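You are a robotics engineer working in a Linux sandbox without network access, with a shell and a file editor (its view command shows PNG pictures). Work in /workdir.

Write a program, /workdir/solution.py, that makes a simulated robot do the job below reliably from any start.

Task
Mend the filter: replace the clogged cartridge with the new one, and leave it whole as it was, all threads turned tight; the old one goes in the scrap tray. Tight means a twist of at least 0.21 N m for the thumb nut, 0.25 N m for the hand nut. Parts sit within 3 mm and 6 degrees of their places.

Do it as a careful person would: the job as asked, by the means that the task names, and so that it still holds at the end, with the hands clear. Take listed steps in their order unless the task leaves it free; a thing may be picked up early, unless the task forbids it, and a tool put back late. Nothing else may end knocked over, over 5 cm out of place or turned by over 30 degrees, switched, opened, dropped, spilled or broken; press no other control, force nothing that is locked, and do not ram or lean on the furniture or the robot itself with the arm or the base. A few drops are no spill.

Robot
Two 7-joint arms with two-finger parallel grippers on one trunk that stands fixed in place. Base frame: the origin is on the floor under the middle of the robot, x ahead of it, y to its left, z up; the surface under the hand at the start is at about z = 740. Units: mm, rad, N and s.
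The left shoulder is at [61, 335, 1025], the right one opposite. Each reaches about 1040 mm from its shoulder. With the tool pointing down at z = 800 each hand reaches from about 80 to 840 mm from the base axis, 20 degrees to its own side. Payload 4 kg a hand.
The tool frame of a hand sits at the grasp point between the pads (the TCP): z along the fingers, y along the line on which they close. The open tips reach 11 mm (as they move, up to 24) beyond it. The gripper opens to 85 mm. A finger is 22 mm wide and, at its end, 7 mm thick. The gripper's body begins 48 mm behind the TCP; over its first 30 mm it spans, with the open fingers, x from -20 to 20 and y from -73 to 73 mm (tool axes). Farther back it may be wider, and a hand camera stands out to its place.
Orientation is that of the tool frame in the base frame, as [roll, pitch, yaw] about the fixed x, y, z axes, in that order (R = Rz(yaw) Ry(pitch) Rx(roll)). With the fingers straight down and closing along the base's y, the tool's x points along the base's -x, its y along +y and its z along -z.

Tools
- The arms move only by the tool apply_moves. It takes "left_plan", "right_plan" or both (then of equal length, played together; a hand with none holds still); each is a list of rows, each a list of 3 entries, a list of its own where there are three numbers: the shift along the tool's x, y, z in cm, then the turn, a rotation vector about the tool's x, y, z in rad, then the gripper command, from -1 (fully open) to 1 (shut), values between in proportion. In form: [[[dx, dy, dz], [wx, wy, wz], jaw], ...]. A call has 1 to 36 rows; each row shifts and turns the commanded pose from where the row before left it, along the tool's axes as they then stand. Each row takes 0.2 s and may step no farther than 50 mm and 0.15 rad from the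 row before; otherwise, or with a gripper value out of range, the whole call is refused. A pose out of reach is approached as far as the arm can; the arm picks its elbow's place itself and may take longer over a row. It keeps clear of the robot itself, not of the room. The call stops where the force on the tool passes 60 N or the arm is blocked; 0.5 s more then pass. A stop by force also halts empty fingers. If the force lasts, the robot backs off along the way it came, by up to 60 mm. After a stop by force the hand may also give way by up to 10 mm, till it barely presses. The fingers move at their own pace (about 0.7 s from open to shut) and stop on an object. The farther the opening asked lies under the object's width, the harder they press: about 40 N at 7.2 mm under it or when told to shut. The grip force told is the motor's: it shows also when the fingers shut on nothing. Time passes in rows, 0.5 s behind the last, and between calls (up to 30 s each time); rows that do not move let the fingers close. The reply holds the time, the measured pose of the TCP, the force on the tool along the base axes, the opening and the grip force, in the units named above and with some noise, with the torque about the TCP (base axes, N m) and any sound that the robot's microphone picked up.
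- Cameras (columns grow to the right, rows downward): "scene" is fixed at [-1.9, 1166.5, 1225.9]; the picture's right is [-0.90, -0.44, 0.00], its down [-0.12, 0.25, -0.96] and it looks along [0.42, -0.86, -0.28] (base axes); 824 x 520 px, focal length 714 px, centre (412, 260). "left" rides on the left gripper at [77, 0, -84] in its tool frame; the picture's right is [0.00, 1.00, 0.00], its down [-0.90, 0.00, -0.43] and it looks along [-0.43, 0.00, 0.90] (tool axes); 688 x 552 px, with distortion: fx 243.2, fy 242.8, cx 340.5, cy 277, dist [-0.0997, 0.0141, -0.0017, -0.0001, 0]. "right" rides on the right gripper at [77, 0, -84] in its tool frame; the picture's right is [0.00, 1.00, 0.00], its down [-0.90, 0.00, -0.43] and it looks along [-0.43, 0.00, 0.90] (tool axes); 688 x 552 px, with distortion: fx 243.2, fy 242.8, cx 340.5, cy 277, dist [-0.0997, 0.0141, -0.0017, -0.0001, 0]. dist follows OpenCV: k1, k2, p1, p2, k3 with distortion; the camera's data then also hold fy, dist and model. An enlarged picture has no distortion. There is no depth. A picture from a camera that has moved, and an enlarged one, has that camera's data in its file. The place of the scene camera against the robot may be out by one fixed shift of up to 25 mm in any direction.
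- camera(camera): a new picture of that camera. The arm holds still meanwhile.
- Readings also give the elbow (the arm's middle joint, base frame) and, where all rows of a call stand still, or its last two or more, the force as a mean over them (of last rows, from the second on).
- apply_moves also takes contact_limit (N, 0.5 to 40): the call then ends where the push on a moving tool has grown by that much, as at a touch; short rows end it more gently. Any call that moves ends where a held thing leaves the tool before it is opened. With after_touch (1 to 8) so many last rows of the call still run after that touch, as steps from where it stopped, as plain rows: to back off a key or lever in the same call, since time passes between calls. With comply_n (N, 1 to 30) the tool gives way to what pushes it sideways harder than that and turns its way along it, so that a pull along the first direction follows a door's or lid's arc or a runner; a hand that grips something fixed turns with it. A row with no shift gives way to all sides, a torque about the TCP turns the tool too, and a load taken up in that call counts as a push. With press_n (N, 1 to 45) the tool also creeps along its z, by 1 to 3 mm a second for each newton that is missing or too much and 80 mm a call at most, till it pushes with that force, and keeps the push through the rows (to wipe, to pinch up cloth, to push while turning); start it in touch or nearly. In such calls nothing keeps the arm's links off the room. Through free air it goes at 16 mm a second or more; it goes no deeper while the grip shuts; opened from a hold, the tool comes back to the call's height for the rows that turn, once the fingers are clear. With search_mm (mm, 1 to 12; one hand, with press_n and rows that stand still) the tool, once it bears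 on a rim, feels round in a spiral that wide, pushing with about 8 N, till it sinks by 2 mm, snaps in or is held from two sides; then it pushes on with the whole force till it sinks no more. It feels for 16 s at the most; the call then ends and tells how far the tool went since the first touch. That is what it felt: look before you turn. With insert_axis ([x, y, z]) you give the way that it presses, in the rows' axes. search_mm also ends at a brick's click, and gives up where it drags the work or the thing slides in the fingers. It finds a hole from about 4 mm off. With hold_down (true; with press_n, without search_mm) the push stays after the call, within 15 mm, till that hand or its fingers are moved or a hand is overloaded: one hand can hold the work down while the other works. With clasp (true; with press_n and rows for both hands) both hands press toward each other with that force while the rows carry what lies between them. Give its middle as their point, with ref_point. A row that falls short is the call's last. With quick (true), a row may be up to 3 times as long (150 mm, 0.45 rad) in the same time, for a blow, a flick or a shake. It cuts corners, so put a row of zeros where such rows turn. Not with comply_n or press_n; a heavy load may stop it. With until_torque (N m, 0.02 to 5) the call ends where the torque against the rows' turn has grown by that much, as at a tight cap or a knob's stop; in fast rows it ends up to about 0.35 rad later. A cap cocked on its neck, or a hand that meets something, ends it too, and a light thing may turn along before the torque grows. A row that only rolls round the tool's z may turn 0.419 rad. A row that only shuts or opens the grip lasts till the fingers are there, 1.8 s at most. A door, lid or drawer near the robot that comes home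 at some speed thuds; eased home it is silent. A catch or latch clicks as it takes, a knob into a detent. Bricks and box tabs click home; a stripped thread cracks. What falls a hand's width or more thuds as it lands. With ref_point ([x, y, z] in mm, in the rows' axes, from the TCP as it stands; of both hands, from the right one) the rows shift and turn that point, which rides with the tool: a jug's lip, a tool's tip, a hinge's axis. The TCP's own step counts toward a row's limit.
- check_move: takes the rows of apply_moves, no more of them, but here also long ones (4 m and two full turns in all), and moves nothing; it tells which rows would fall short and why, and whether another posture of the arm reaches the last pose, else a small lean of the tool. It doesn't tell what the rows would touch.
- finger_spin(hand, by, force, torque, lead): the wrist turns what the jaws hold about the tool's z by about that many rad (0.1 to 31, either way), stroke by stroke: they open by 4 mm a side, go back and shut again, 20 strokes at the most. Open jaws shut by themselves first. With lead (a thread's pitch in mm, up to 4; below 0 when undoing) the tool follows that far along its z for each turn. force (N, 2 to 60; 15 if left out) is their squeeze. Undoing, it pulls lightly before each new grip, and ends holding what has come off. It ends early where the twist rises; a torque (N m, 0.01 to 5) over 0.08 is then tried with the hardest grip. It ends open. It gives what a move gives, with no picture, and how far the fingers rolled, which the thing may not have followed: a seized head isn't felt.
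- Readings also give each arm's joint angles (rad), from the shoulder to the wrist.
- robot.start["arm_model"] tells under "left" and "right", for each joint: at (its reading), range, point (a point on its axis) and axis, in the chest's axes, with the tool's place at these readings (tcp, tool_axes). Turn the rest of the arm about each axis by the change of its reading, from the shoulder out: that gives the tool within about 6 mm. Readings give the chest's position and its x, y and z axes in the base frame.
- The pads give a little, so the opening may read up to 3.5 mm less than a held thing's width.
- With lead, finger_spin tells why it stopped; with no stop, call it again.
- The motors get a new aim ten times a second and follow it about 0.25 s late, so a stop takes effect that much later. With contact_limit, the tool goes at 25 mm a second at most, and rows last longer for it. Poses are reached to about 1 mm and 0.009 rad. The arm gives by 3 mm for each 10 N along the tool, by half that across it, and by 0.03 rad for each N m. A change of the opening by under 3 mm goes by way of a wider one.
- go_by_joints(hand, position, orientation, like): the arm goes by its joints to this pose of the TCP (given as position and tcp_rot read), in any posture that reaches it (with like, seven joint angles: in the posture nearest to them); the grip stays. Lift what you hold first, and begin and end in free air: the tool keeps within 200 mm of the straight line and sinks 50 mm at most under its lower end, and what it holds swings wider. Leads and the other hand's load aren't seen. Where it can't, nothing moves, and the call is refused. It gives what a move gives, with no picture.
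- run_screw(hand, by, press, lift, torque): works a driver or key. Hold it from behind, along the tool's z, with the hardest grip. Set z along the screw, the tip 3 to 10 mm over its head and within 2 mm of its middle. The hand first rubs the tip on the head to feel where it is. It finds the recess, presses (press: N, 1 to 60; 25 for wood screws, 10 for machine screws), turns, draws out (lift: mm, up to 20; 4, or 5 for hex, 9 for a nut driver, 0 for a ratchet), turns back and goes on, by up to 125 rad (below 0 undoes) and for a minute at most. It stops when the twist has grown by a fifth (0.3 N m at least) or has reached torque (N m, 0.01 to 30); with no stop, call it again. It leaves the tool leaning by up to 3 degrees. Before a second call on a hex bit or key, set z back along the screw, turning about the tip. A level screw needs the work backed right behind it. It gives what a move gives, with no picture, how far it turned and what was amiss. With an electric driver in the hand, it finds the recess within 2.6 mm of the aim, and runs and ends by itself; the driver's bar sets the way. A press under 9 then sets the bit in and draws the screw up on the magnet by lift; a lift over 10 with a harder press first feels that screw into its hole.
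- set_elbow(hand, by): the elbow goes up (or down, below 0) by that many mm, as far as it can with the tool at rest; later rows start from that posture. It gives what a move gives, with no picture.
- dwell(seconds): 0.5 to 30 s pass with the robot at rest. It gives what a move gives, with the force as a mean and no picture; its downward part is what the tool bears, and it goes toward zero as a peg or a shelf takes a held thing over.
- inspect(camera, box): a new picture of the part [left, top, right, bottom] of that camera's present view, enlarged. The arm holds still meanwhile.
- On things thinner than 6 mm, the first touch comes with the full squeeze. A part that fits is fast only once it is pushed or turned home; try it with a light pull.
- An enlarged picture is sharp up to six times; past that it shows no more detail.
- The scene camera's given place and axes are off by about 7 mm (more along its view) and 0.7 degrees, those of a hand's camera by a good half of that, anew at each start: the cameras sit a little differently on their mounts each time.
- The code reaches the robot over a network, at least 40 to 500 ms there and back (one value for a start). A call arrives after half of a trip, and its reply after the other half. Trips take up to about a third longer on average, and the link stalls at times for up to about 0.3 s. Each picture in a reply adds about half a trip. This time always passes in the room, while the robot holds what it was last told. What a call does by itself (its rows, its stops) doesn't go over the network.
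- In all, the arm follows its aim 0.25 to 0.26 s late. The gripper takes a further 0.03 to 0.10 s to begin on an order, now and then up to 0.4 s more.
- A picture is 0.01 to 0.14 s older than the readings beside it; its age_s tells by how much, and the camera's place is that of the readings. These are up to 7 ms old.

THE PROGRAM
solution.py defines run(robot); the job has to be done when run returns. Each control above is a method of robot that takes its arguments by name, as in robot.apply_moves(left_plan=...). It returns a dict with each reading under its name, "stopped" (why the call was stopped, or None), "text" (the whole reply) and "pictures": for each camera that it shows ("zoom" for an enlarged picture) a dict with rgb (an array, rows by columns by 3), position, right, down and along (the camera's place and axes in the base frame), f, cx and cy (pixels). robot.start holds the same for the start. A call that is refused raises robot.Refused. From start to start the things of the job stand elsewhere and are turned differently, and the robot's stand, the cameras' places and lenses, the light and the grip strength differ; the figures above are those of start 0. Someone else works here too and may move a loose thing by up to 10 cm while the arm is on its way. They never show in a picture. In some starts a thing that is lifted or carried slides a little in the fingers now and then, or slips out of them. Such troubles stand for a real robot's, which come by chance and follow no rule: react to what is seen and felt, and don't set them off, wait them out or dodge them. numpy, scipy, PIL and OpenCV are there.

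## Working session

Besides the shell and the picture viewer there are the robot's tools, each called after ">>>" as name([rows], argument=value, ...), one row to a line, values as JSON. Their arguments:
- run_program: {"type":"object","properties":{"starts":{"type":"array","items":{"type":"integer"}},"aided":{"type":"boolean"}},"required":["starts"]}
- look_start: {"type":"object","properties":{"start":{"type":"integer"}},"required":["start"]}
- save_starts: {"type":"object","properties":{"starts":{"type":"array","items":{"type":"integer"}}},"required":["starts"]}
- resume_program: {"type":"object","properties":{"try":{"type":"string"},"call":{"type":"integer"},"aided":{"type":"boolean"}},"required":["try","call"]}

Start 0 reads:
clock: 0.0
left_position: [463.5, 422.4, 1056.0]
left_tcp_rot: [3.141, 0.0, -3.142]
left_wrist_force: [0.0, -0.1, 0.5]
left_torque: [-0.02, -0.01, -0.02]
left_gripper_width: 85.3
left_grip_force: 0.1
left_joint angles: [0.202, 0.272, 0.574, 1.543, -0.15, 1.37, -2.756]
left_elbow: [177.8, 313.9, 1427.7]
right_position: [373.2, -48.5, 1062.3]
right_tcp_rot: [-3.141, 0.0, 3.141]
right_wrist_force: [0.5, -0.1, -0.4]
right_torque: [0.01, 0.0, 0.01]
right_gripper_width: 85.4
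right_grip_force: 0.0
right_joint angles: [0.593, 0.278, -0.183, 1.484, 0.051, 1.386, 2.363]
right_elbow: [157.2, -271.2, 1430.6]
chest position: [0.1, 0.0, 1024.7]
chest axes: [[1.0, 0.0, 0.0], [0.0, 1.0, 0.0], [0.0, 0.0, 1.0]]
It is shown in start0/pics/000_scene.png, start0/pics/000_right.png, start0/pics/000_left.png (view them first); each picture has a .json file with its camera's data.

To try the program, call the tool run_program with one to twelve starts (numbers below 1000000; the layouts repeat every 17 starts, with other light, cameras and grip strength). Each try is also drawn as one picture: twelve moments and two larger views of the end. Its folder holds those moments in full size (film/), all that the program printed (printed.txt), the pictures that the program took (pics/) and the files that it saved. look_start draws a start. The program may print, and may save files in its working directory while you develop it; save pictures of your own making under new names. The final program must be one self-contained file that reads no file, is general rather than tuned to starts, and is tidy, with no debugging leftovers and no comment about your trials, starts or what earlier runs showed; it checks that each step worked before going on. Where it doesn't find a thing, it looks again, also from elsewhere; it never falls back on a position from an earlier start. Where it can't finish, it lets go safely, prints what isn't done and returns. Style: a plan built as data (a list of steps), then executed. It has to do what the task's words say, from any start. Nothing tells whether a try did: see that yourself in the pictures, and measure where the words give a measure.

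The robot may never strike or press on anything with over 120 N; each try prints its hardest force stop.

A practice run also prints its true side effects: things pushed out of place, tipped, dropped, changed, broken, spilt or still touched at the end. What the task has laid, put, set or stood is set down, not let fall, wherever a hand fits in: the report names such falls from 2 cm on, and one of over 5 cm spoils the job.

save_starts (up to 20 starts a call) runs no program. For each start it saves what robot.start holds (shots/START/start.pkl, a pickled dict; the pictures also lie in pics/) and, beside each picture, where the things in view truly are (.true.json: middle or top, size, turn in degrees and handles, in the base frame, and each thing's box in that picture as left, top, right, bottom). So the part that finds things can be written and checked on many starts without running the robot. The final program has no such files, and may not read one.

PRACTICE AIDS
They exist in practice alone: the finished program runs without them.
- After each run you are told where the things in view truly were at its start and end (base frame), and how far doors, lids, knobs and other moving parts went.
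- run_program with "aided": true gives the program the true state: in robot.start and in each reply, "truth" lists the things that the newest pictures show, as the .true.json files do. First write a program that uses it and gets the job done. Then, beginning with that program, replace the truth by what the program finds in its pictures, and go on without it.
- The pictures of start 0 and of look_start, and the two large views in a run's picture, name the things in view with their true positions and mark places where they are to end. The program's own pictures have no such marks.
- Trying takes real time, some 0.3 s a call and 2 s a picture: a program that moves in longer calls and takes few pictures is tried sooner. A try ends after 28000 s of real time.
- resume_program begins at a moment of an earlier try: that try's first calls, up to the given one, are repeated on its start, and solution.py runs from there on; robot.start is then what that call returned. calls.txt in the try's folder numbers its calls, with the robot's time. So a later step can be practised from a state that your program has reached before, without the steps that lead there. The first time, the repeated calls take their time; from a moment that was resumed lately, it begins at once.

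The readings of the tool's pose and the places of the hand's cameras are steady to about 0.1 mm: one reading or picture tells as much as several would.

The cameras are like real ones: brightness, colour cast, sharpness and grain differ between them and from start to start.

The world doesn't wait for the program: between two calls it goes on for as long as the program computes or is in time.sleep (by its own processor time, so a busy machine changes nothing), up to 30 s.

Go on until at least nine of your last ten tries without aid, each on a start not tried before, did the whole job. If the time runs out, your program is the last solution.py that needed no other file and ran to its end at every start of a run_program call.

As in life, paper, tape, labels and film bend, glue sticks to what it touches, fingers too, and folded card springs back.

```bash
cd /workdir; ls -laR . | head -50; for f in start0/pics/*.json; do echo $f; cat $f; echo; done; nproc; free -g
```

```text
.:
total 16
drwxr-xr-x  4 agent agent 4096 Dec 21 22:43 .
drwxr-xr-x 22 root  root  4096 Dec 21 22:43 ..
drwxr-xr-x  2 agent agent 4096 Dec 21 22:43 pics
drwxr-xr-x  3 agent agent 4096 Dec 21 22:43 start0

./pics:
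total 8
drwxr-xr-x 2 agent agent 4096 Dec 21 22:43 .
drwxr-xr-x 4 agent agent 4096 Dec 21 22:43 ..

./start0:
total 12
drwxr-xr-x 3 agent agent 4096 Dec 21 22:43 .
drwxr-xr-x 4 agent agent 4096 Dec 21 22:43 ..
drwxr-xr-x 2 agent agent 4096 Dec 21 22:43 pics

./start0/pics:
total 1380
drwxr-xr-x 2 agent agent   4096 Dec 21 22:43 .
drwxr-xr-x 3 agent agent   4096 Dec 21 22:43 ..
-rw-r--r-- 1 agent agent    269 Jan  1  1970 000_left.json
-rw-r--r-- 1 agent agent 449830 Jan  1  1970 000_left.png
-rw-r--r-- 1 agent agent    272 Jan  1  1970 000_right.json
-rw-r--r-- 1 agent agent 433381 Jan  1  1970 000_right.png
-rw-r--r-- 1 agent agent    195 Jan  1  1970 000_scene.json
-rw-r--r-- 1 agent agent 504338 Jan  1  1970 000_scene.png
start0/pics/000_left.json
{"position": [386.9, 421.9, 1140.6], "right": [-0.0003, 1.0, 0.0006], "down": [0.9023, 0.0, 0.4309], "along": [0.431, 0.0007, -0.9023], "f": 243.2, "cx": 340.5, "cy": 277.0, "fy": 242.8, "dist": [-0.0997, 0.0141, -0.0017, -0.0001, 0], "model": "radial", "age_s": 0.071}
start0/pics/000_right.json
{"position": [296.7, -48.6, 1146.8], "right": [-0.0008, 1.0, 0.0006], "down": [0.9026, 0.0004, 0.4305], "along": [0.4305, 0.001, -0.9026], "f": 243.2, "cx": 340.5, "cy": 277.0, "fy": 242.8, "dist": [-0.0997, 0.0141, -0.0017, -0.0001, 0], "model": "radial", "age_s": 0.066}
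start0/pics/000_scene.json
{"position": [-1.9, 1166.5, 1225.9], "right": [-0.8995, -0.437, 0.0], "down": [-0.1209, 0.2488, -0.961], "along": [0.4199, -0.8644, -0.2766], "f": 714.3, "cx": 412.0, "cy": 260.0, "age_s": 0.082}
2
               total        used        free      shared  buff/cache   available
Mem:               3           0           3           0           0           3
Swap:              0           0           0
```

View /workdir/start0/pics/000_scene.png

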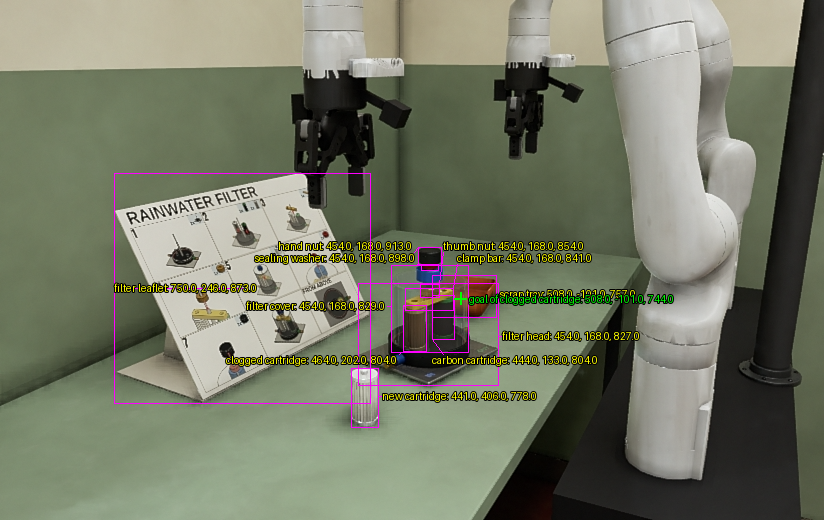

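View /workdir/start0/pics/000_right.png

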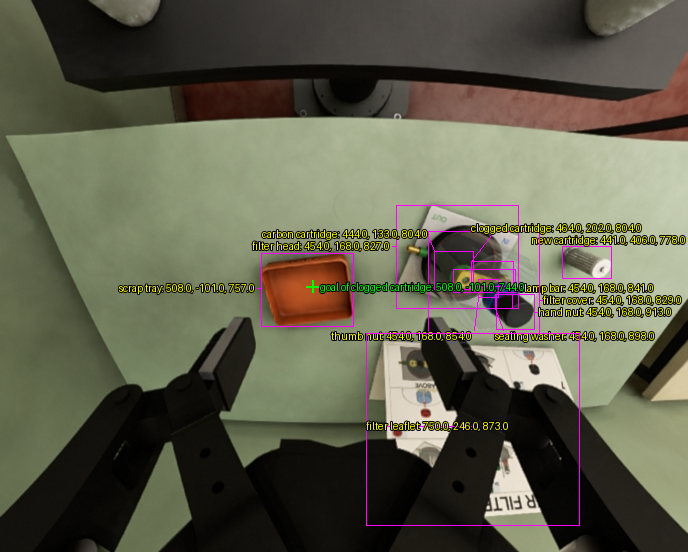

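View /workdir/start0/pics/000_left.png

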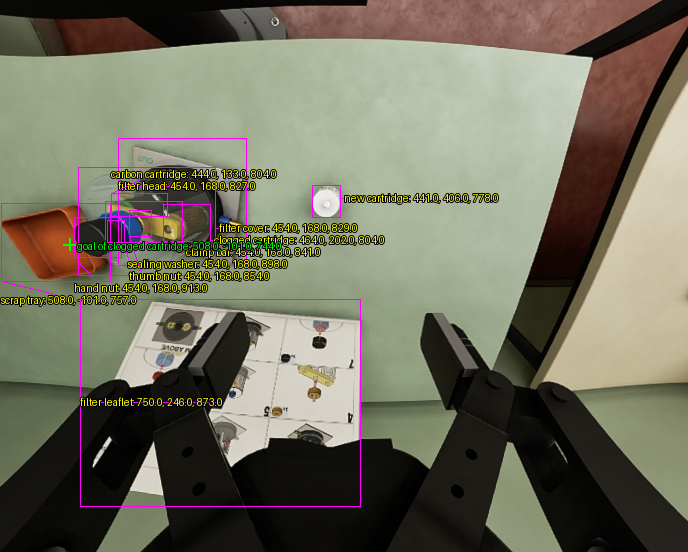

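>>> save_starts(starts=[0,1,2,3,4,5,6,7,8,9,10,11,12,13,14,15,16])

```text
shots/0: start.pkl, pics/000_scene.true.json, pics/000_right.true.json, pics/000_left.true.json
shots/1: start.pkl, pics/000_scene.true.json, pics/000_right.true.json, pics/000_left.true.json
shots/2: start.pkl, pics/000_scene.true.json, pics/000_right.true.json, pics/000_left.true.json
shots/3: start.pkl, pics/000_scene.true.json, pics/000_right.true.json, pics/000_left.true.json
shots/4: start.pkl, pics/000_scene.true.json, pics/000_right.true.json, pics/000_left.true.json
shots/5: start.pkl, pics/000_scene.true.json, pics/000_right.true.json, pics/000_left.true.json
shots/6: start.pkl, pics/000_scene.true.json, pics/000_right.true.json, pics/000_left.true.json
shots/7: start.pkl, pics/000_scene.true.json, pics/000_right.true.json, pics/000_left.true.json
shots/8: start.pkl, pics/000_scene.true.json, pics/000_right.true.json, pics/000_left.true.json
shots/9: start.pkl, pics/000_scene.true.json, pics/000_right.true.json, pics/000_left.true.json
shots/10: start.pkl, pics/000_scene.true.json, pics/000_right.true.json, pics/000_left.true.json
shots/11: start.pkl, pics/000_scene.true.json, pics/000_right.true.json, pics/000_left.true.json
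shots/12: start.pkl, pics/000_scene.true.json, pics/000_right.true.json, pics/000_left.true.json
shots/13: start.pkl, pics/000_scene.true.json, pics/000_right.true.json, pics/000_left.true.json
shots/14: start.pkl, pics/000_scene.true.json, pics/000_right.true.json, pics/000_left.true.json
shots/15: start.pkl, pics/000_scene.true.json, pics/000_right.true.json, pics/000_left.true.json
shots/16: start.pkl, pics/000_scene.true.json, pics/000_right.true.json, pics/000_left.true.json
```

```bash
cd /workdir; ls -R shots/0; cat shots/0/pics/000_scene.true.json; echo; cat shots/0/pics/000_left.true.json; python3 -c "
import pickle
d=pickle.load(open('shots/0/start.pkl','rb'))
for k,v in d.items():
    if k=='pictures':
        for kk,vv in v.items(): print(kk,{a:(b if a!='rgb' else b.shape) for a,b in vv.items()})
    else: print(k,v)
"; python3 -c "import cv2,scipy,numpy,sys;print(cv2.__version__,scipy.__version__,numpy.__version__,sys.version)"; pip list 2>/dev/null
```

```text
shots/0:
pics
start.pkl

shots/0/pics:
000_left.json
000_left.png
000_left.true.json
000_right.json
000_right.png
000_right.true.json
000_scene.json
000_scene.png
000_scene.true.json
{"time_s": 0.0, "things": [{"name": "filter head", "centre": [454.0, 168.0, 827.0], "size": [206.0, 156.0, 173.0], "yaw": -106.0, "tilt": 0, "foot_top_z": [740.0, 913.0], "box": [358, 283, 498, 385]}, {"name": "new cartridge", "centre": [441.0, 406.0, 778.0], "size": [36.0, 36.0, 77.0], "yaw": 110.0, "tilt": 0, "foot_top_z": [740.0, 817.0], "box": [351, 368, 378, 427]}, {"name": "carbon cartridge", "centre": [444.0, 133.0, 804.0], "size": [36.0, 36.0, 77.0], "yaw": -106.0, "tilt": 0, "foot_top_z": [766.0, 843.0], "box": [432, 295, 454, 339]}, {"name": "clamp bar", "centre": [454.0, 168.0, 841.0], "size": [98.0, 24.0, 10.0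], "yaw": -106.0, "tilt": 0, "foot_top_z": [836.0, 846.0], "box": [405, 288, 453, 310]}, {"name": "filter cover", "centre": [454.0, 168.0, 829.0], "size": [123.0, 123.0, 127.0], "yaw": -106.0, "tilt": 0, "foot_top_z": [766.0, 893.0], "box": [391, 265, 468, 352]}, {"name": "sealing washer", "centre": [454.0, 168.0, 898.0], "size": [27.0, 27.0, 10.0], "yaw": -106.0, "tilt": 0, "foot_top_z": [893.0, 903.0], "box": [421, 264, 438, 270]}, {"name": "thumb nut", "centre": [454.0, 168.0, 854.0], "size": [30.0, 30.0, 16.0], "yaw": -106.0, "tilt": 0, "foot_top_z": [846.0, 862.0], "box": [420, 284, 439, 297]}, {"name": "hand nut", "centre": [454.0, 168.0, 913.0], "size": [38.0, 38.0, 20.0], "yaw": -106.0, "tilt": 0, "foot_top_z": [903.0, 923.0], "box": [418, 247, 441, 265]}, {"name": "clogged cartridge", "centre": [464.0, 202.0, 804.0], "size": [36.0, 36.0, 77.0], "yaw": -106.0, "tilt": 0, "foot_top_z": [766.0, 843.0], "box": [403, 305, 426, 351]}, {"name": "scrap", "top": [508.0, -101.0, 744.0], "size": [144.0, 114.0], "yaw": -82.0}, {"name": "scrap tray", "centre": [508.0, -101.0, 757.0], "size": [150.0, 120.0, 35.0], "yaw": -82.0, "tilt": 0, "foot_top_z": [740.0, 775.0], "box": [432, 275, 496, 317]}, {"name": "filter leaflet", "centre": [750.0, 246.0, 873.0], "size": [420.0, 193.0, 265.0], "yaw": -95.0, "tilt": 0, "foot_top_z": [740.0, 1005.0], "box": [114, 173, 370, 403]}]}
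{"time_s": 0.0, "things": [{"name": "filter head", "centre": [454.0, 168.0, 827.0], "size": [206.0, 156.0, 173.0], "yaw": -106.0, "tilt": 0, "foot_top_z": [740.0, 913.0], "box": [118, 138, 246, 265]}, {"name": "new cartridge", "centre": [441.0, 406.0, 778.0], "size": [36.0, 36.0, 77.0], "yaw": 110.0, "tilt": 0, "foot_top_z": [740.0, 817.0], "box": [312, 185, 340, 217]}, {"name": "carbon cartridge", "centre": [444.0, 133.0, 804.0], "size": [36.0, 36.0, 77.0], "yaw": -106.0, "tilt": 0, "foot_top_z": [766.0, 843.0], "box": [111, 193, 167, 216]}, {"name": "clamp bar", "centre": [454.0, 168.0, 841.0], "size": [98.0, 24.0, 10.0], "yaw": -106.0, "tilt": 0, "foot_top_z": [836.0, 846.0], "box": [105, 201, 182, 242]}, {"name": "filter cover", "centre": [454.0, 168.0, 829.0], "size": [123.0, 123.0, 127.0], "yaw": -106.0, "tilt": 0, "foot_top_z": [766.0, 893.0], "box": [78, 167, 215, 275]}, {"name": "sealing washer", "centre": [454.0, 168.0, 898.0], "size": [27.0, 27.0, 10.0], "yaw": -106.0, "tilt": 0, "foot_top_z": [893.0, 903.0], "box": [107, 220, 124, 242]}, {"name": "thumb nut", "centre": [454.0, 168.0, 854.0], "size": [30.0, 30.0, 16.0], "yaw": -106.0, "tilt": 0, "foot_top_z": [846.0, 862.0], "box": [129, 210, 151, 236]}, {"name": "hand nut", "centre": [454.0, 168.0, 913.0], "size": [38.0, 38.0, 20.0], "yaw": -106.0, "tilt": 0, "foot_top_z": [903.0, 923.0], "box": [74, 217, 121, 257]}, {"name": "clogged cartridge", "centre": [464.0, 202.0, 804.0], "size": [36.0, 36.0, 77.0], "yaw": -106.0, "tilt": 0, "foot_top_z": [766.0, 843.0], "box": [163, 204, 210, 241]}, {"name": "scrap", "top": [508.0, -101.0, 744.0], "size": [144.0, 114.0], "yaw": -82.0}, {"name": "scrap tray", "centre": [508.0, -101.0, 757.0], "size": [150.0, 120.0, 35.0], "yaw": -82.0, "tilt": 0, "foot_top_z": [740.0,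 775.0], "box": [1, 203, 110, 281]}, {"name": "filter leaflet", "centre": [750.0, 246.0, 873.0], "size": [420.0, 193.0, 265.0], "yaw": -95.0, "tilt": 0, "foot_top_z": [740.0, 1005.0], "box": [80, 299, 360, 506]}]}stopped None
text clock: 0.0
left_position: [463.5, 422.4, 1056.0]
left_tcp_rot: [3.141, 0.0, -3.142]
left_wrist_force: [0.0, -0.1, 0.5]
left_torque: [-0.02, -0.01, -0.02]
left_gripper_width: 85.3
left_grip_force: 0.1
left_joint angles: [0.202, 0.272, 0.574, 1.543, -0.15, 1.37, -2.756]
left_elbow: [177.8, 313.9, 1427.7]
right_position: [373.2, -48.5, 1062.3]
right_tcp_rot: [-3.141, 0.0, 3.141]
right_wrist_force: [0.5, -0.1, -0.4]
right_torque: [0.01, 0.0, 0.01]
right_gripper_width: 85.4
right_grip_force: 0.0
right_joint angles: [0.593, 0.278, -0.183, 1.484, 0.051, 1.386, 2.363]
right_elbow: [157.2, -271.2, 1430.6]
chest position: [0.1, 0.0, 1024.7]
chest axes: [[1.0, 0.0, 0.0], [0.0, 1.0, 0.0], [0.0, 0.0, 1.0]]
clock 0.0
left_position [463.5, 422.4, 1056.0]
left_tcp_rot [3.141, 0.0, -3.142]
left_wrist_force [0.0, -0.1, 0.5]
left_torque [-0.02, -0.01, -0.02]
left_gripper_width 85.3
left_grip_force 0.1
left_joint angles [0.202, 0.272, 0.574, 1.543, -0.15, 1.37, -2.756]
left_elbow [177.8, 313.9, 1427.7]
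right_position [373.2, -48.5, 1062.3]
right_tcp_rot [-3.141, 0.0, 3.141]
right_wrist_force [0.5, -0.1, -0.4]
right_torque [0.01, 0.0, 0.01]
right_gripper_width 85.4
right_grip_force 0.0
right_joint angles [0.593, 0.278, -0.183, 1.484, 0.051, 1.386, 2.363]
right_elbow [157.2, -271.2, 1430.6]
chest position [0.1, 0.0, 1024.7]
chest axes [[1.0, 0.0, 0.0], [0.0, 1.0, 0.0], [0.0, 0.0, 1.0]]
scene {'position': array([  -1.9, 1166.5, 1225.9]), 'right': array([-0.8995, -0.437 ,  0.    ]), 'down': array([-0.1209,  0.2488, -0.961 ]), 'along': array([ 0.4199, -0.8644, -0.2766]), 'f': 714.3, 'cx': 412.0, 'cy': 260.0, 'age_s': 0.082, 'rgb': (520, 824, 3)}
right {'position': array([ 296.7,  -48.6, 1146.8]), 'right': array([-8.e-04,  1.e+00,  6.e-04]), 'down': array([9.026e-01, 4.000e-04, 4.305e-01]), 'along': array([ 0.4305,  0.001 , -0.9026]), 'f': 243.2, 'cx': 340.5, 'cy': 277.0, 'fy': 242.8, 'dist': array([-0.0997,  0.0141, -0.0017, -0.0001,  0.    ]), 'model': 'radial', 'age_s': 0.066, 'rgb': (552, 688, 3)}
left {'position': array([ 386.9,  421.9, 1140.6]), 'right': array([-3.e-04,  1.e+00,  6.e-04]), 'down': array([0.9023, 0.    , 0.4309]), 'along': array([ 4.310e-01,  7.000e-04, -9.023e-01]), 'f': 243.2, 'cx': 340.5, 'cy': 277.0, 'fy': 242.8, 'dist': array([-0.0997,  0.0141, -0.0017, -0.0001,  0.    ]), 'model': 'radial', 'age_s': 0.071, 'rgb': (552, 688, 3)}
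arm_model {'left': {'at': [0.20228, 0.27279, 0.57421, 1.5427, -0.14992, 1.37026, -2.7564], 'range': [[-3.05433, 3.05433], [-2.19911, 2.19911], [-3.05433, 3.05433], [0.03491, 2.53073], [-3.05433, 3.05433], [-2.04204, 2.04204], [-3.05433, 3.05433]], 'point': [[60.0, 330.0, -128.4], [61.1, 335.3, 0.0], [117.9, 330.1, 202.6], [175.6, 312.8, 404.3], [367.1, 383.6, 361.9], [463.4, 422.5, 340.8], [463.4, 422.3, 173.3]], 'axis': [[0.0, 0.0, -1.0], [0.2009, 0.9796, 0.0], [0.2639, -0.0541, 0.963], [-0.3438, 0.9276, 0.1463], [0.9082, 0.3681, -0.1991], [-0.3756, 0.9268, 0.0], [0.0001, 0.0, -1.0]], 'slides': [False, False, False, False, False, False, False], 'tcp': [463.5, 422.3, 31.3], 'tool_axes': [[-1.0, 0.0001, -0.0001], [0.0001, 1.0, 0.0], [0.0001, 0.0, -1.0]]}, 'right': {'at': [0.59376, 0.27838, -0.18309, 1.48283, 0.05096, 1.38492, 2.3623], 'range': [[-3.05433, 3.05433], [-2.19911, 2.19911], [-3.05433, 3.05433], [0.03491, 2.53073], [-3.05433, 3.05433], [-2.04204, 2.04204], [-3.05433, 3.05433]], 'point': [[60.0, -330.0, -128.4], [63.0, -334.5, 0.0], [114.5, -307.4, 202.3], [158.0, -270.5, 404.9], [299.2, -121.9, 366.7], [373.2, -48.7, 347.2], [373.1, -48.5, 179.7]], 'axis': [[0.0, 0.0, 1.0], [-0.5595, 0.8288, 0.0], [-0.2277, -0.1537, -0.9615], [-0.6952, 0.717, 0.05], [-0.6991, -0.6907, 0.1847], [-0.7028, 0.7114, 0.0], [0.0, 0.0, 1.0]], 'slides': [False, False, False, False, False, False, False], 'tcp': [373.1, -48.5, 37.7], 'tool_axes': [[-1.0, -0.0001, 0.0], [-0.0001, 1.0, 0.0], [0.0, 0.0, -1.0]]}}
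4.12.0 1.16.1 2.3.5 3.13.15 (main, Aug  5 2026, 12:25:43) [GCC 15.3.0]
```

```bash
cd /workdir; cat > summ.py <<'E'
import json,pickle,sys
for s in range(17):
    d=pickle.load(open(f'shots/{s}/start.pkl','rb'))
    T={}
    for c in ['scene','left','right']:
        for t in json.load(open(f'shots/{s}/pics/000_{c}.true.json'))['things']:
            T[t['name']]=t
    print('== ',s,d['left_position'],d['right_position'],d['chest position'],d['pictures']['scene']['position'], d['left_tcp_rot'],d['right_tcp_rot'])
    for n,t in sorted(T.items()):
        print('   ',n,t.get('centre',t.get('top')),t['size'],t['yaw'],t.get('foot_top_z'))
E
python3 summ.py
python3 - <<'E'
from PIL import Image
for c in ['scene','left','right']:
    ims=[Image.open(f'/workdir/shots/{s}/pics/000_{c}.png') for s in range(17)]
    w,h=ims[0].size
    for part in range(2):
        M=Image.new('RGB',(w*3*3//4,h*3*3//4))
        for i,im in enumerate(ims[part*9:part*9+9]):
            M.paste(im.resize((w*3//4,h*3//4)),((i%3)*(w*3//4),(i//3)*(h*3//4)))
        M.save(f'/workdir/pics/m_{c}_{part}.png')
E
```

```text
==  0 [463.5, 422.4, 1056.0] [373.2, -48.5, 1062.3] [0.1, 0.0, 1024.7] [  -1.9 1166.5 1225.9] [3.141, 0.0, -3.142] [-3.141, 0.0, 3.141]
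    carbon cartridge [444.0, 133.0, 804.0] [36.0, 36.0, 77.0] -106.0 [766.0, 843.0]
    clamp bar [454.0, 168.0, 841.0] [98.0, 24.0, 10.0] -106.0 [836.0, 846.0]
    clogged cartridge [464.0, 202.0, 804.0] [36.0, 36.0, 77.0] -106.0 [766.0, 843.0]
    filter cover [454.0, 168.0, 829.0] [123.0, 123.0, 127.0] -106.0 [766.0, 893.0]
    filter head [454.0, 168.0, 827.0] [206.0, 156.0, 173.0] -106.0 [740.0, 913.0]
    filter leaflet [750.0, 246.0, 873.0] [420.0, 193.0, 265.0] -95.0 [740.0, 1005.0]
    hand nut [454.0, 168.0, 913.0] [38.0, 38.0, 20.0] -106.0 [903.0, 923.0]
    new cartridge [441.0, 406.0, 778.0] [36.0, 36.0, 77.0] 110.0 [740.0, 817.0]
    scrap [508.0, -101.0, 744.0] [144.0, 114.0] -82.0 None
    scrap tray [508.0, -101.0, 757.0] [150.0, 120.0, 35.0] -82.0 [740.0, 775.0]
    sealing washer [454.0, 168.0, 898.0] [27.0, 27.0, 10.0] -106.0 [893.0, 903.0]
    thumb nut [454.0, 168.0, 854.0] [30.0, 30.0, 16.0] -106.0 [846.0, 862.0]
==  1 [413.3, 353.3, 1079.6] [374.4, -37.7, 1111.1] [0.2, 0.2, 1025.0] [ 164.7 1317.3 1438.7] [3.142, 0.002, -3.14] [-3.141, 0.0, -3.141]
    carbon cartridge [439.0, 172.0, 804.0] [36.0, 36.0, 77.0] -40.0 [766.0, 843.0]
    clamp bar [411.0, 195.0, 841.0] [98.0, 24.0, 10.0] -40.0 [836.0, 846.0]
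    clogged cartridge [384.0, 218.0, 804.0] [36.0, 36.0, 77.0] -40.0 [766.0, 843.0]
    filter cover [411.0, 195.0, 829.0] [123.0, 123.0, 127.0] -40.0 [766.0, 893.0]
    filter head [411.0, 195.0, 827.0] [206.0, 156.0, 173.0] -40.0 [740.0, 913.0]
    filter leaflet [714.0, 438.0, 873.0] [420.0, 193.0, 265.0] -91.0 [740.0, 1005.0]
    hand nut [411.0, 195.0, 913.0] [38.0, 38.0, 20.0] -40.0 [903.0, 923.0]
    new cartridge [466.0, 420.0, 778.0] [36.0, 36.0, 77.0] 25.0 [740.0, 817.0]
    scrap [431.0, -91.0, 744.0] [144.0, 114.0] -88.0 None
    scrap tray [431.0, -91.0, 757.0] [150.0, 120.0, 35.0] -88.0 [740.0, 775.0]
    sealing washer [411.0, 195.0, 898.0] [27.0, 27.0, 10.0] -40.0 [893.0, 903.0]
    thumb nut [411.0, 195.0, 854.0] [30.0, 30.0, 16.0] -40.0 [846.0, 862.0]
==  2 [415.1, 197.8, 1080.9] [420.9, -185.5, 1065.9] [0.0, 0.1, 1024.9] [  91.7  882.4 1174.7] [-3.141, 0.0, 3.141] [3.14, 0.002, -3.141]
    carbon cartridge [614.0, 20.0, 804.0] [36.0, 36.0, 77.0] -82.0 [766.0, 843.0]
    clamp bar [609.0, 56.0, 841.0] [98.0, 24.0, 10.0] -82.0 [836.0, 846.0]
    clogged cartridge [604.0, 91.0, 804.0] [36.0, 36.0, 77.0] -82.0 [766.0, 843.0]
    filter cover [609.0, 56.0, 829.0] [123.0, 123.0, 127.0] -82.0 [766.0, 893.0]
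    filter head [609.0, 56.0, 827.0] [206.0, 156.0, 173.0] -82.0 [740.0, 913.0]
    hand nut [609.0, 56.0, 913.0] [38.0, 38.0, 20.0] -82.0 [903.0, 923.0]
    new cartridge [426.0, 284.0, 778.0] [36.0, 36.0, 77.0] 105.0 [740.0, 817.0]
    scrap [533.0, -257.0, 744.0] [144.0, 114.0] -104.0 None
    scrap tray [533.0, -257.0, 757.0] [150.0, 120.0, 35.0] -104.0 [740.0, 775.0]
    sealing washer [609.0, 56.0, 898.0] [27.0, 27.0, 10.0] -82.0 [893.0, 903.0]
    thumb nut [609.0, 56.0, 854.0] [30.0, 30.0, 16.0] -82.0 [846.0, 862.0]
==  3 [460.8, 429.6, 1068.4] [375.8, 14.3, 1058.7] [0.1, 0.1, 1024.9] [  64.9  909.1 1428. ] [-3.141, 0.002, 3.14] [-3.141, 0.0, 3.142]
    carbon cartridge [386.0, 153.0, 804.0] [36.0, 36.0, 77.0] -100.0 [766.0, 843.0]
    clamp bar [392.0, 188.0, 841.0] [98.0, 24.0, 10.0] -100.0 [836.0, 846.0]
    clogged cartridge [398.0, 223.0, 804.0] [36.0, 36.0, 77.0] -100.0 [766.0, 843.0]
    filter cover [392.0, 188.0, 829.0] [123.0, 123.0, 127.0] -100.0 [766.0, 893.0]
    filter head [392.0, 188.0, 827.0] [206.0, 156.0, 173.0] -100.0 [740.0, 913.0]
    filter leaflet [689.0, 433.0, 873.0] [420.0, 193.0, 265.0] -90.0 [740.0, 1005.0]
    hand nut [392.0, 188.0, 913.0] [38.0, 38.0, 20.0] -100.0 [903.0, 923.0]
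    new cartridge [290.0, 35.0, 778.0] [36.0, 36.0, 77.0] -161.0 [740.0, 817.0]
    scrap [327.0, -161.0, 744.0] [144.0, 114.0] -103.0 None
    scrap tray [327.0, -161.0, 757.0] [150.0, 120.0, 35.0] -103.0 [740.0, 775.0]
    sealing washer [392.0, 188.0, 898.0] [27.0, 27.0, 10.0] -100.0 [893.0, 903.0]
    thumb nut [392.0, 188.0, 854.0] [30.0, 30.0, 16.0] -100.0 [846.0, 862.0]
==  4 [451.7, 479.4, 1041.1] [373.5, -45.8, 1049.6] [-0.0, 0.1, 1024.6] [  81.3  801.1 1338.4] [3.142, 0.0, 3.142] [-3.142, 0.0, -3.142]
    carbon cartridge [375.0, 142.0, 804.0] [36.0, 36.0, 77.0] -55.0 [766.0, 843.0]
    clamp bar [355.0, 171.0, 841.0] [98.0, 24.0, 10.0] -55.0 [836.0, 846.0]
    clogged cartridge [334.0, 201.0, 804.0] [36.0, 36.0, 77.0] -55.0 [766.0, 843.0]
    filter cover [355.0, 171.0, 829.0] [123.0, 123.0, 127.0] -55.0 [766.0, 893.0]
    filter head [355.0, 171.0, 827.0] [206.0, 156.0, 173.0] -55.0 [740.0, 913.0]
    filter leaflet [683.0, 290.0, 873.0] [420.0, 193.0, 265.0] -78.0 [740.0, 1005.0]
    hand nut [355.0, 171.0, 913.0] [38.0, 38.0, 20.0] -55.0 [903.0, 923.0]
    new cartridge [232.0, 365.0, 778.0] [36.0, 36.0, 77.0] 11.0 [740.0, 817.0]
    scrap [395.0, -134.0, 744.0] [144.0, 114.0] -100.0 None
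    scrap tray [395.0, -134.0, 757.0] [150.0, 120.0, 35.0] -100.0 [740.0, 775.0]
    sealing washer [355.0, 171.0, 898.0] [27.0, 27.0, 10.0] -55.0 [893.0, 903.0]
    thumb nut [355.0, 171.0, 854.0] [30.0, 30.0, 16.0] -55.0 [846.0, 862.0]
==  5 [471.1, 270.8, 1033.0] [429.5, -164.0, 1103.4] [0.1, -0.1, 1024.7] [ 363.2  798.8 1559.2] [-3.141, 0.0, 3.141] [3.142, 0.0, -3.142]
    carbon cartridge [572.0, 67.0, 804.0] [36.0, 36.0, 77.0] -113.0 [766.0, 843.0]
    clamp bar [587.0, 100.0, 841.0] [98.0, 24.0, 10.0] -113.0 [836.0, 846.0]
    clogged cartridge [601.0, 133.0, 804.0] [36.0, 36.0, 77.0] -113.0 [766.0, 843.0]
    filter cover [587.0, 100.0, 829.0] [123.0, 123.0, 127.0] -113.0 [766.0, 893.0]
    filter head [587.0, 100.0, 827.0] [206.0, 156.0, 173.0] -113.0 [740.0, 913.0]
    hand nut [587.0, 100.0, 913.0] [38.0, 38.0, 20.0] -113.0 [903.0, 923.0]
    new cartridge [538.0, 294.0, 778.0] [36.0, 36.0, 77.0] 116.0 [740.0, 817.0]
    scrap [538.0, -248.0, 744.0] [144.0, 114.0] -55.0 None
    scrap tray [538.0, -248.0, 757.0] [150.0, 120.0, 35.0] -55.0 [740.0, 775.0]
    sealing washer [587.0, 100.0, 898.0] [27.0, 27.0, 10.0] -113.0 [893.0, 903.0]
    thumb nut [587.0, 100.0, 854.0] [30.0, 30.0, 16.0] -113.0 [846.0, 862.0]
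==  6 [484.4, 398.0, 1077.7] [446.9, -109.0, 1091.0] [0.2, 0.1, 1024.9] [ 227.2  941.2 1451.8] [-3.141, 0.0, -3.141] [3.141, 0.0, -3.141]
    carbon cartridge [428.0, 101.0, 804.0] [36.0, 36.0, 77.0] -52.0 [766.0, 843.0]
    clamp bar [406.0, 129.0, 841.0] [98.0, 24.0, 10.0] -52.0 [836.0, 846.0]
    clogged cartridge [383.0, 157.0, 804.0] [36.0, 36.0, 77.0] -52.0 [766.0, 843.0]
    filter cover [406.0, 129.0, 829.0] [123.0, 123.0, 127.0] -52.0 [766.0, 893.0]
    filter head [406.0, 129.0, 827.0] [206.0, 156.0, 173.0] -52.0 [740.0, 913.0]
    filter leaflet [728.0, 445.0, 873.0] [420.0, 193.0, 265.0] -92.0 [740.0, 1005.0]
    hand nut [406.0, 129.0, 913.0] [38.0, 38.0, 20.0] -52.0 [903.0, 923.0]
    new cartridge [298.0, 337.0, 778.0] [36.0, 36.0, 77.0] -105.0 [740.0, 817.0]
    scrap [374.0, -139.0, 744.0] [144.0, 114.0] -75.0 None
    scrap tray [374.0, -139.0, 757.0] [150.0, 120.0, 35.0] -75.0 [740.0, 775.0]
    sealing washer [406.0, 129.0, 898.0] [27.0, 27.0, 10.0] -52.0 [893.0, 903.0]
    thumb nut [406.0, 129.0, 854.0] [30.0, 30.0, 16.0] -52.0 [846.0, 862.0]
==  7 [449.1, 383.1, 1049.2] [376.1, -10.0, 1049.8] [-0.2, -0.1, 1024.9] [ -58.2  982.3 1362.2] [-3.142, 0.0, 3.141] [3.141, 0.0, 3.141]
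    carbon cartridge [490.0, 203.0, 804.0] [36.0, 36.0, 77.0] -87.0 [766.0, 843.0]
    clamp bar [489.0, 239.0, 841.0] [98.0, 24.0, 10.0] -87.0 [836.0, 846.0]
    clogged cartridge [487.0, 275.0, 804.0] [36.0, 36.0, 77.0] -87.0 [766.0, 843.0]
    filter cover [489.0, 239.0, 829.0] [123.0, 123.0, 127.0] -87.0 [766.0, 893.0]
    filter head [489.0, 239.0, 827.0] [206.0, 156.0, 173.0] -87.0 [740.0, 913.0]
    filter leaflet [628.0, 614.0, 873.0] [420.0, 193.0, 265.0] -77.0 [740.0, 1005.0]
    hand nut [489.0, 239.0, 913.0] [38.0, 38.0, 20.0] -87.0 [903.0, 923.0]
    new cartridge [275.0, 337.0, 778.0] [36.0, 36.0, 77.0] -170.0 [740.0, 817.0]
    scrap [385.0, -52.0, 744.0] [144.0, 114.0] -100.0 None
    scrap tray [385.0, -52.0, 757.0] [150.0, 120.0, 35.0] -100.0 [740.0, 775.0]
    sealing washer [489.0, 239.0, 898.0] [27.0, 27.0, 10.0] -87.0 [893.0, 903.0]
    thumb nut [489.0, 239.0, 854.0] [30.0, 30.0, 16.0] -87.0 [846.0, 862.0]
==  8 [448.3, 307.8, 1078.6] [444.0, -119.2, 1057.8] [-0.1, 0.0, 1024.8] [  15.8  735.  1152.8] [3.141, 0.002, -3.14] [-3.142, 0.0, -3.142]
    carbon cartridge [498.0, 98.0, 804.0] [36.0, 36.0, 77.0] -131.0 [766.0, 843.0]
    clamp bar [522.0, 125.0, 841.0] [98.0, 24.0, 10.0] -131.0 [836.0, 846.0]
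    clogged cartridge [546.0, 152.0, 804.0] [36.0, 36.0, 77.0] -131.0 [766.0, 843.0]
    filter cover [522.0, 125.0, 829.0] [123.0, 123.0, 127.0] -131.0 [766.0, 893.0]
    filter head [522.0, 125.0, 827.0] [206.0, 156.0, 173.0] -131.0 [740.0, 913.0]
    filter leaflet [783.0, 247.0, 873.0] [420.0, 193.0, 265.0] -85.0 [740.0, 1005.0]
    hand nut [522.0, 125.0, 913.0] [38.0, 38.0, 20.0] -131.0 [903.0, 923.0]
    new cartridge [476.0, 338.0, 778.0] [36.0, 36.0, 77.0] 99.0 [740.0, 817.0]
    scrap [578.0, -160.0, 744.0] [144.0, 114.0] -117.0 None
    scrap tray [578.0, -160.0, 757.0] [150.0, 120.0, 35.0] -117.0 [740.0, 775.0]
    sealing washer [522.0, 125.0, 898.0] [27.0, 27.0, 10.0] -131.0 [893.0, 903.0]
    thumb nut [522.0, 125.0, 854.0] [30.0, 30.0, 16.0] -131.0 [846.0, 862.0]
==  9 [507.2, 368.9, 1097.6] [512.8, -180.2, 1041.6] [0.2, -0.1, 1024.6] [ 180.8  767.7 1528.2] [-3.141, 0.002, 3.14] [-3.141, 0.0, -3.141]
    carbon cartridge [451.0, 86.0, 804.0] [36.0, 36.0, 77.0] -41.0 [766.0, 843.0]
    clamp bar [424.0, 110.0, 841.0] [98.0, 24.0, 10.0] -41.0 [836.0, 846.0]
    clogged cartridge [397.0, 134.0, 804.0] [36.0, 36.0, 77.0] -41.0 [766.0, 843.0]
    filter cover [424.0, 110.0, 829.0] [123.0, 123.0, 127.0] -41.0 [766.0, 893.0]
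    filter head [424.0, 110.0, 827.0] [206.0, 156.0, 173.0] -41.0 [740.0, 913.0]
    filter leaflet [711.0, 372.0, 873.0] [420.0, 193.0, 265.0] -91.0 [740.0, 1005.0]
    hand nut [424.0, 110.0, 913.0] [38.0, 38.0, 20.0] -41.0 [903.0, 923.0]
    new cartridge [390.0, 361.0, 778.0] [36.0, 36.0, 77.0] -46.0 [740.0, 817.0]
    scrap [438.0, -191.0, 744.0] [144.0, 114.0] -87.0 None
    scrap tray [438.0, -191.0, 757.0] [150.0, 120.0, 35.0] -87.0 [740.0, 775.0]
    sealing washer [424.0, 110.0, 898.0] [27.0, 27.0, 10.0] -41.0 [893.0, 903.0]
    thumb nut [424.0, 110.0, 854.0] [30.0, 30.0, 16.0] -41.0 [846.0, 862.0]
==  10 [469.7, 273.7, 1075.5] [451.0, -90.0, 1123.6] [-0.2, 0.0, 1024.6] [-183.1  846.8 1068.1] [3.141, 0.002, -3.141] [-3.141, 0.0, -3.141]
    carbon cartridge [425.0, 58.0, 804.0] [36.0, 36.0, 77.0] -115.0 [766.0, 843.0]
    clamp bar [440.0, 91.0, 841.0] [98.0, 24.0, 10.0] -115.0 [836.0, 846.0]
    clogged cartridge [455.0, 124.0, 804.0] [36.0, 36.0, 77.0] -115.0 [766.0, 843.0]
    filter cover [440.0, 91.0, 829.0] [123.0, 123.0, 127.0] -115.0 [766.0, 893.0]
    filter head [440.0, 91.0, 827.0] [206.0, 156.0, 173.0] -115.0 [740.0, 913.0]
    filter leaflet [691.0, 492.0, 873.0] [420.0, 193.0, 265.0] -71.0 [740.0, 1005.0]
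    hand nut [440.0, 91.0, 913.0] [38.0, 38.0, 20.0] -115.0 [903.0, 923.0]
    new cartridge [366.0, 283.0, 778.0] [36.0, 36.0, 77.0] -59.0 [740.0, 817.0]
    scrap [517.0, -169.0, 744.0] [144.0, 114.0] -81.0 None
    scrap tray [517.0, -169.0, 757.0] [150.0, 120.0, 35.0] -81.0 [740.0, 775.0]
    sealing washer [440.0, 91.0, 898.0] [27.0, 27.0, 10.0] -115.0 [893.0, 903.0]
    thumb nut [440.0, 91.0, 854.0] [30.0, 30.0, 16.0] -115.0 [846.0, 862.0]
==  11 [471.2, 270.4, 1070.3] [429.3, -164.7, 1064.8] [0.0, -0.0, 1024.6] [ -78.6  769.7 1222.3] [-3.141, 0.0, -3.141] [-3.141, 0.0, 3.141]
    carbon cartridge [408.0, 56.0, 804.0] [36.0, 36.0, 77.0] -70.0 [766.0, 843.0]
    clamp bar [396.0, 90.0, 841.0] [98.0, 24.0, 10.0] -70.0 [836.0, 846.0]
    clogged cartridge [384.0, 124.0, 804.0] [36.0, 36.0, 77.0] -70.0 [766.0, 843.0]
    filter cover [396.0, 90.0, 829.0] [123.0, 123.0, 127.0] -70.0 [766.0, 893.0]
    filter head [396.0, 90.0, 827.0] [206.0, 156.0, 173.0] -70.0 [740.0, 913.0]
    filter leaflet [747.0, 307.0, 873.0] [420.0, 193.0, 265.0] -87.0 [740.0, 1005.0]
    hand nut [396.0, 90.0, 913.0] [38.0, 38.0, 20.0] -70.0 [903.0, 923.0]
    new cartridge [438.0, 312.0, 778.0] [36.0, 36.0, 77.0] 160.0 [740.0, 817.0]
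    scrap [448.0, -260.0, 744.0] [144.0, 114.0] -105.0 None
    scrap tray [448.0, -260.0, 757.0] [150.0, 120.0, 35.0] -105.0 [740.0, 775.0]
    sealing washer [396.0, 90.0, 898.0] [27.0, 27.0, 10.0] -70.0 [893.0, 903.0]
    thumb nut [396.0, 90.0, 854.0] [30.0, 30.0, 16.0] -70.0 [846.0, 862.0]
==  12 [504.8, 201.2, 1035.6] [429.4, -164.1, 1091.5] [0.1, 0.1, 1024.7] [ -46.3 -486.2 1546.1] [3.142, 0.0, -3.142] [-3.141, 0.0, 3.141]
    carbon cartridge [402.0, 29.0, 804.0] [36.0, 36.0, 77.0] -57.0 [766.0, 843.0]
    clamp bar [382.0, 59.0, 841.0] [98.0, 24.0, 10.0] -57.0 [836.0, 846.0]
    clogged cartridge [363.0, 90.0, 804.0] [36.0, 36.0, 77.0] -57.0 [766.0, 843.0]
    filter cover [382.0, 59.0, 829.0] [123.0, 123.0, 127.0] -57.0 [766.0, 893.0]
    filter head [382.0, 59.0, 827.0] [206.0, 156.0, 173.0] -57.0 [740.0, 913.0]
    filter leaflet [706.0, 376.0, 873.0] [420.0, 193.0, 265.0] -88.0 [740.0, 1005.0]
    hand nut [382.0, 59.0, 913.0] [38.0, 38.0, 20.0] -57.0 [903.0, 923.0]
    new cartridge [377.0, 304.0, 778.0] [36.0, 36.0, 77.0] -35.0 [740.0, 817.0]
    scrap [353.0, -244.0, 744.0] [144.0, 114.0] -108.0 None
    scrap tray [353.0, -244.0, 757.0] [150.0, 120.0, 35.0] -108.0 [740.0, 775.0]
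    sealing washer [382.0, 59.0, 898.0] [27.0, 27.0, 10.0] -57.0 [893.0, 903.0]
    thumb nut [382.0, 59.0, 854.0] [30.0, 30.0, 16.0] -57.0 [846.0, 862.0]
==  13 [483.2, 248.5, 1020.1] [416.2, -195.5, 1090.2] [0.0, 0.1, 1024.9] [ 375.8  813.7 1427.5] [3.141, 0.0, 3.141] [-3.141, 0.0, -3.142]
    carbon cartridge [514.0, -2.0, 804.0] [36.0, 36.0, 77.0] -64.0 [766.0, 843.0]
    clamp bar [498.0, 30.0, 841.0] [98.0, 24.0, 10.0] -64.0 [836.0, 846.0]
    clogged cartridge [482.0, 62.0, 804.0] [36.0, 36.0, 77.0] -64.0 [766.0, 843.0]
    filter cover [498.0, 30.0, 829.0] [123.0, 123.0, 127.0] -64.0 [766.0, 893.0]
    filter head [498.0, 30.0, 827.0] [206.0, 156.0, 173.0] -64.0 [740.0, 913.0]
    filter leaflet [820.0, 294.0, 873.0] [420.0, 193.0, 265.0] -97.0 [740.0, 1005.0]
    hand nut [498.0, 30.0, 913.0] [38.0, 38.0, 20.0] -64.0 [903.0, 923.0]
    new cartridge [464.0, 272.0, 778.0] [36.0, 36.0, 77.0] 20.0 [740.0, 817.0]
    scrap [510.0, -230.0, 744.0] [144.0, 114.0] -108.0 None
    scrap tray [510.0, -230.0, 757.0] [150.0, 120.0, 35.0] -108.0 [740.0, 775.0]
    sealing washer [498.0, 30.0, 898.0] [27.0, 27.0, 10.0] -64.0 [893.0, 903.0]
    thumb nut [498.0, 30.0, 854.0] [30.0, 30.0, 16.0] -64.0 [846.0, 862.0]
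==  14 [424.6, 176.4, 1079.6] [447.9, -104.0, 1045.7] [-0.1, 0.1, 1024.8] [ 178.   889.1 1174.9] [3.141, 0.0, -3.141] [3.141, 0.0, -3.141]
    carbon cartridge [338.0, 30.0, 804.0] [36.0, 36.0, 77.0] -72.0 [766.0, 843.0]
    clamp bar [327.0, 65.0, 841.0] [98.0, 24.0, 10.0] -72.0 [836.0, 846.0]
    clogged cartridge [315.0, 99.0, 804.0] [36.0, 36.0, 77.0] -72.0 [766.0, 843.0]
    filter cover [327.0, 65.0, 829.0] [123.0, 123.0, 127.0] -72.0 [766.0, 893.0]
    filter head [327.0, 65.0, 827.0] [206.0, 156.0, 173.0] -72.0 [740.0, 913.0]
    filter leaflet [638.0, 269.0, 873.0] [420.0, 193.0, 265.0] -90.0 [740.0, 1005.0]
    hand nut [327.0, 65.0, 913.0] [38.0, 38.0, 20.0] -72.0 [903.0, 923.0]
    new cartridge [479.0, 147.0, 778.0] [36.0, 36.0, 77.0] 117.0 [740.0, 817.0]
    scrap [378.0, -186.0, 744.0] [144.0, 114.0] -83.0 None
    scrap tray [378.0, -186.0, 757.0] [150.0, 120.0, 35.0] -83.0 [740.0, 775.0]
    sealing washer [327.0, 65.0, 898.0] [27.0, 27.0, 10.0] -72.0 [893.0, 903.0]
    thumb nut [327.0, 65.0, 854.0] [30.0, 30.0, 16.0] -72.0 [846.0, 862.0]
==  15 [427.0, 170.5, 1057.3] [433.9, -152.0, 1083.7] [0.0, -0.0, 1024.9] [ 276.1  747.2 1532.3] [-3.141, 0.0, 3.142] [-3.141, 0.0, 3.141]
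    carbon cartridge [428.0, -3.0, 804.0] [36.0, 36.0, 77.0] -62.0 [766.0, 843.0]
    clamp bar [411.0, 28.0, 841.0] [98.0, 24.0, 10.0] -62.0 [836.0, 846.0]
    clogged cartridge [394.0, 60.0, 804.0] [36.0, 36.0, 77.0] -62.0 [766.0, 843.0]
    filter cover [411.0, 28.0, 829.0] [123.0, 123.0, 127.0] -62.0 [766.0, 893.0]
    filter head [411.0, 28.0, 827.0] [206.0, 156.0, 173.0] -62.0 [740.0, 913.0]
    filter leaflet [695.0, 293.0, 873.0] [420.0, 193.0, 265.0] -94.0 [740.0, 1005.0]
    hand nut [411.0, 28.0, 913.0] [38.0, 38.0, 20.0] -62.0 [903.0, 923.0]
    new cartridge [469.0, 201.0, 778.0] [36.0, 36.0, 77.0] -81.0 [740.0, 817.0]
    scrap [606.0, -224.0, 744.0] [144.0, 114.0] -88.0 None
    scrap tray [606.0, -224.0, 757.0] [150.0, 120.0, 35.0] -88.0 [740.0, 775.0]
    sealing washer [411.0, 28.0, 898.0] [27.0, 27.0, 10.0] -62.0 [893.0, 903.0]
    thumb nut [411.0, 28.0, 854.0] [30.0, 30.0, 16.0] -62.0 [846.0, 862.0]
==  16 [486.0, 325.8, 1112.9] [447.3, -106.9, 1060.4] [-0.2, 0.1, 1024.8] [   4.7 1019.1 1408. ] [-3.141, 0.002, 3.14] [-3.142, 0.0, -3.141]
    carbon cartridge [416.0, 111.0, 804.0] [36.0, 36.0, 77.0] -103.0 [766.0, 843.0]
    clamp bar [424.0, 146.0, 841.0] [98.0, 24.0, 10.0] -103.0 [836.0, 846.0]
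    clogged cartridge [432.0, 181.0, 804.0] [36.0, 36.0, 77.0] -103.0 [766.0, 843.0]
    filter cover [424.0, 146.0, 829.0] [123.0, 123.0, 127.0] -103.0 [766.0, 893.0]
    filter head [424.0, 146.0, 827.0] [206.0, 156.0, 173.0] -103.0 [740.0, 913.0]
    filter leaflet [676.0, 549.0, 873.0] [420.0, 193.0, 265.0] -107.0 [740.0, 1005.0]
    hand nut [424.0, 146.0, 913.0] [38.0, 38.0, 20.0] -103.0 [903.0, 923.0]
    new cartridge [382.0, 417.0, 778.0] [36.0, 36.0, 77.0] 54.0 [740.0, 817.0]
    scrap [358.0, -100.0, 744.0] [144.0, 114.0] -59.0 None
    scrap tray [358.0, -100.0, 757.0] [150.0, 120.0, 35.0] -59.0 [740.0, 775.0]
    sealing washer [424.0, 146.0, 898.0] [27.0, 27.0, 10.0] -103.0 [893.0, 903.0]
    thumb nut [424.0, 146.0, 854.0] [30.0, 30.0, 16.0] -103.0 [846.0, 862.0]
```

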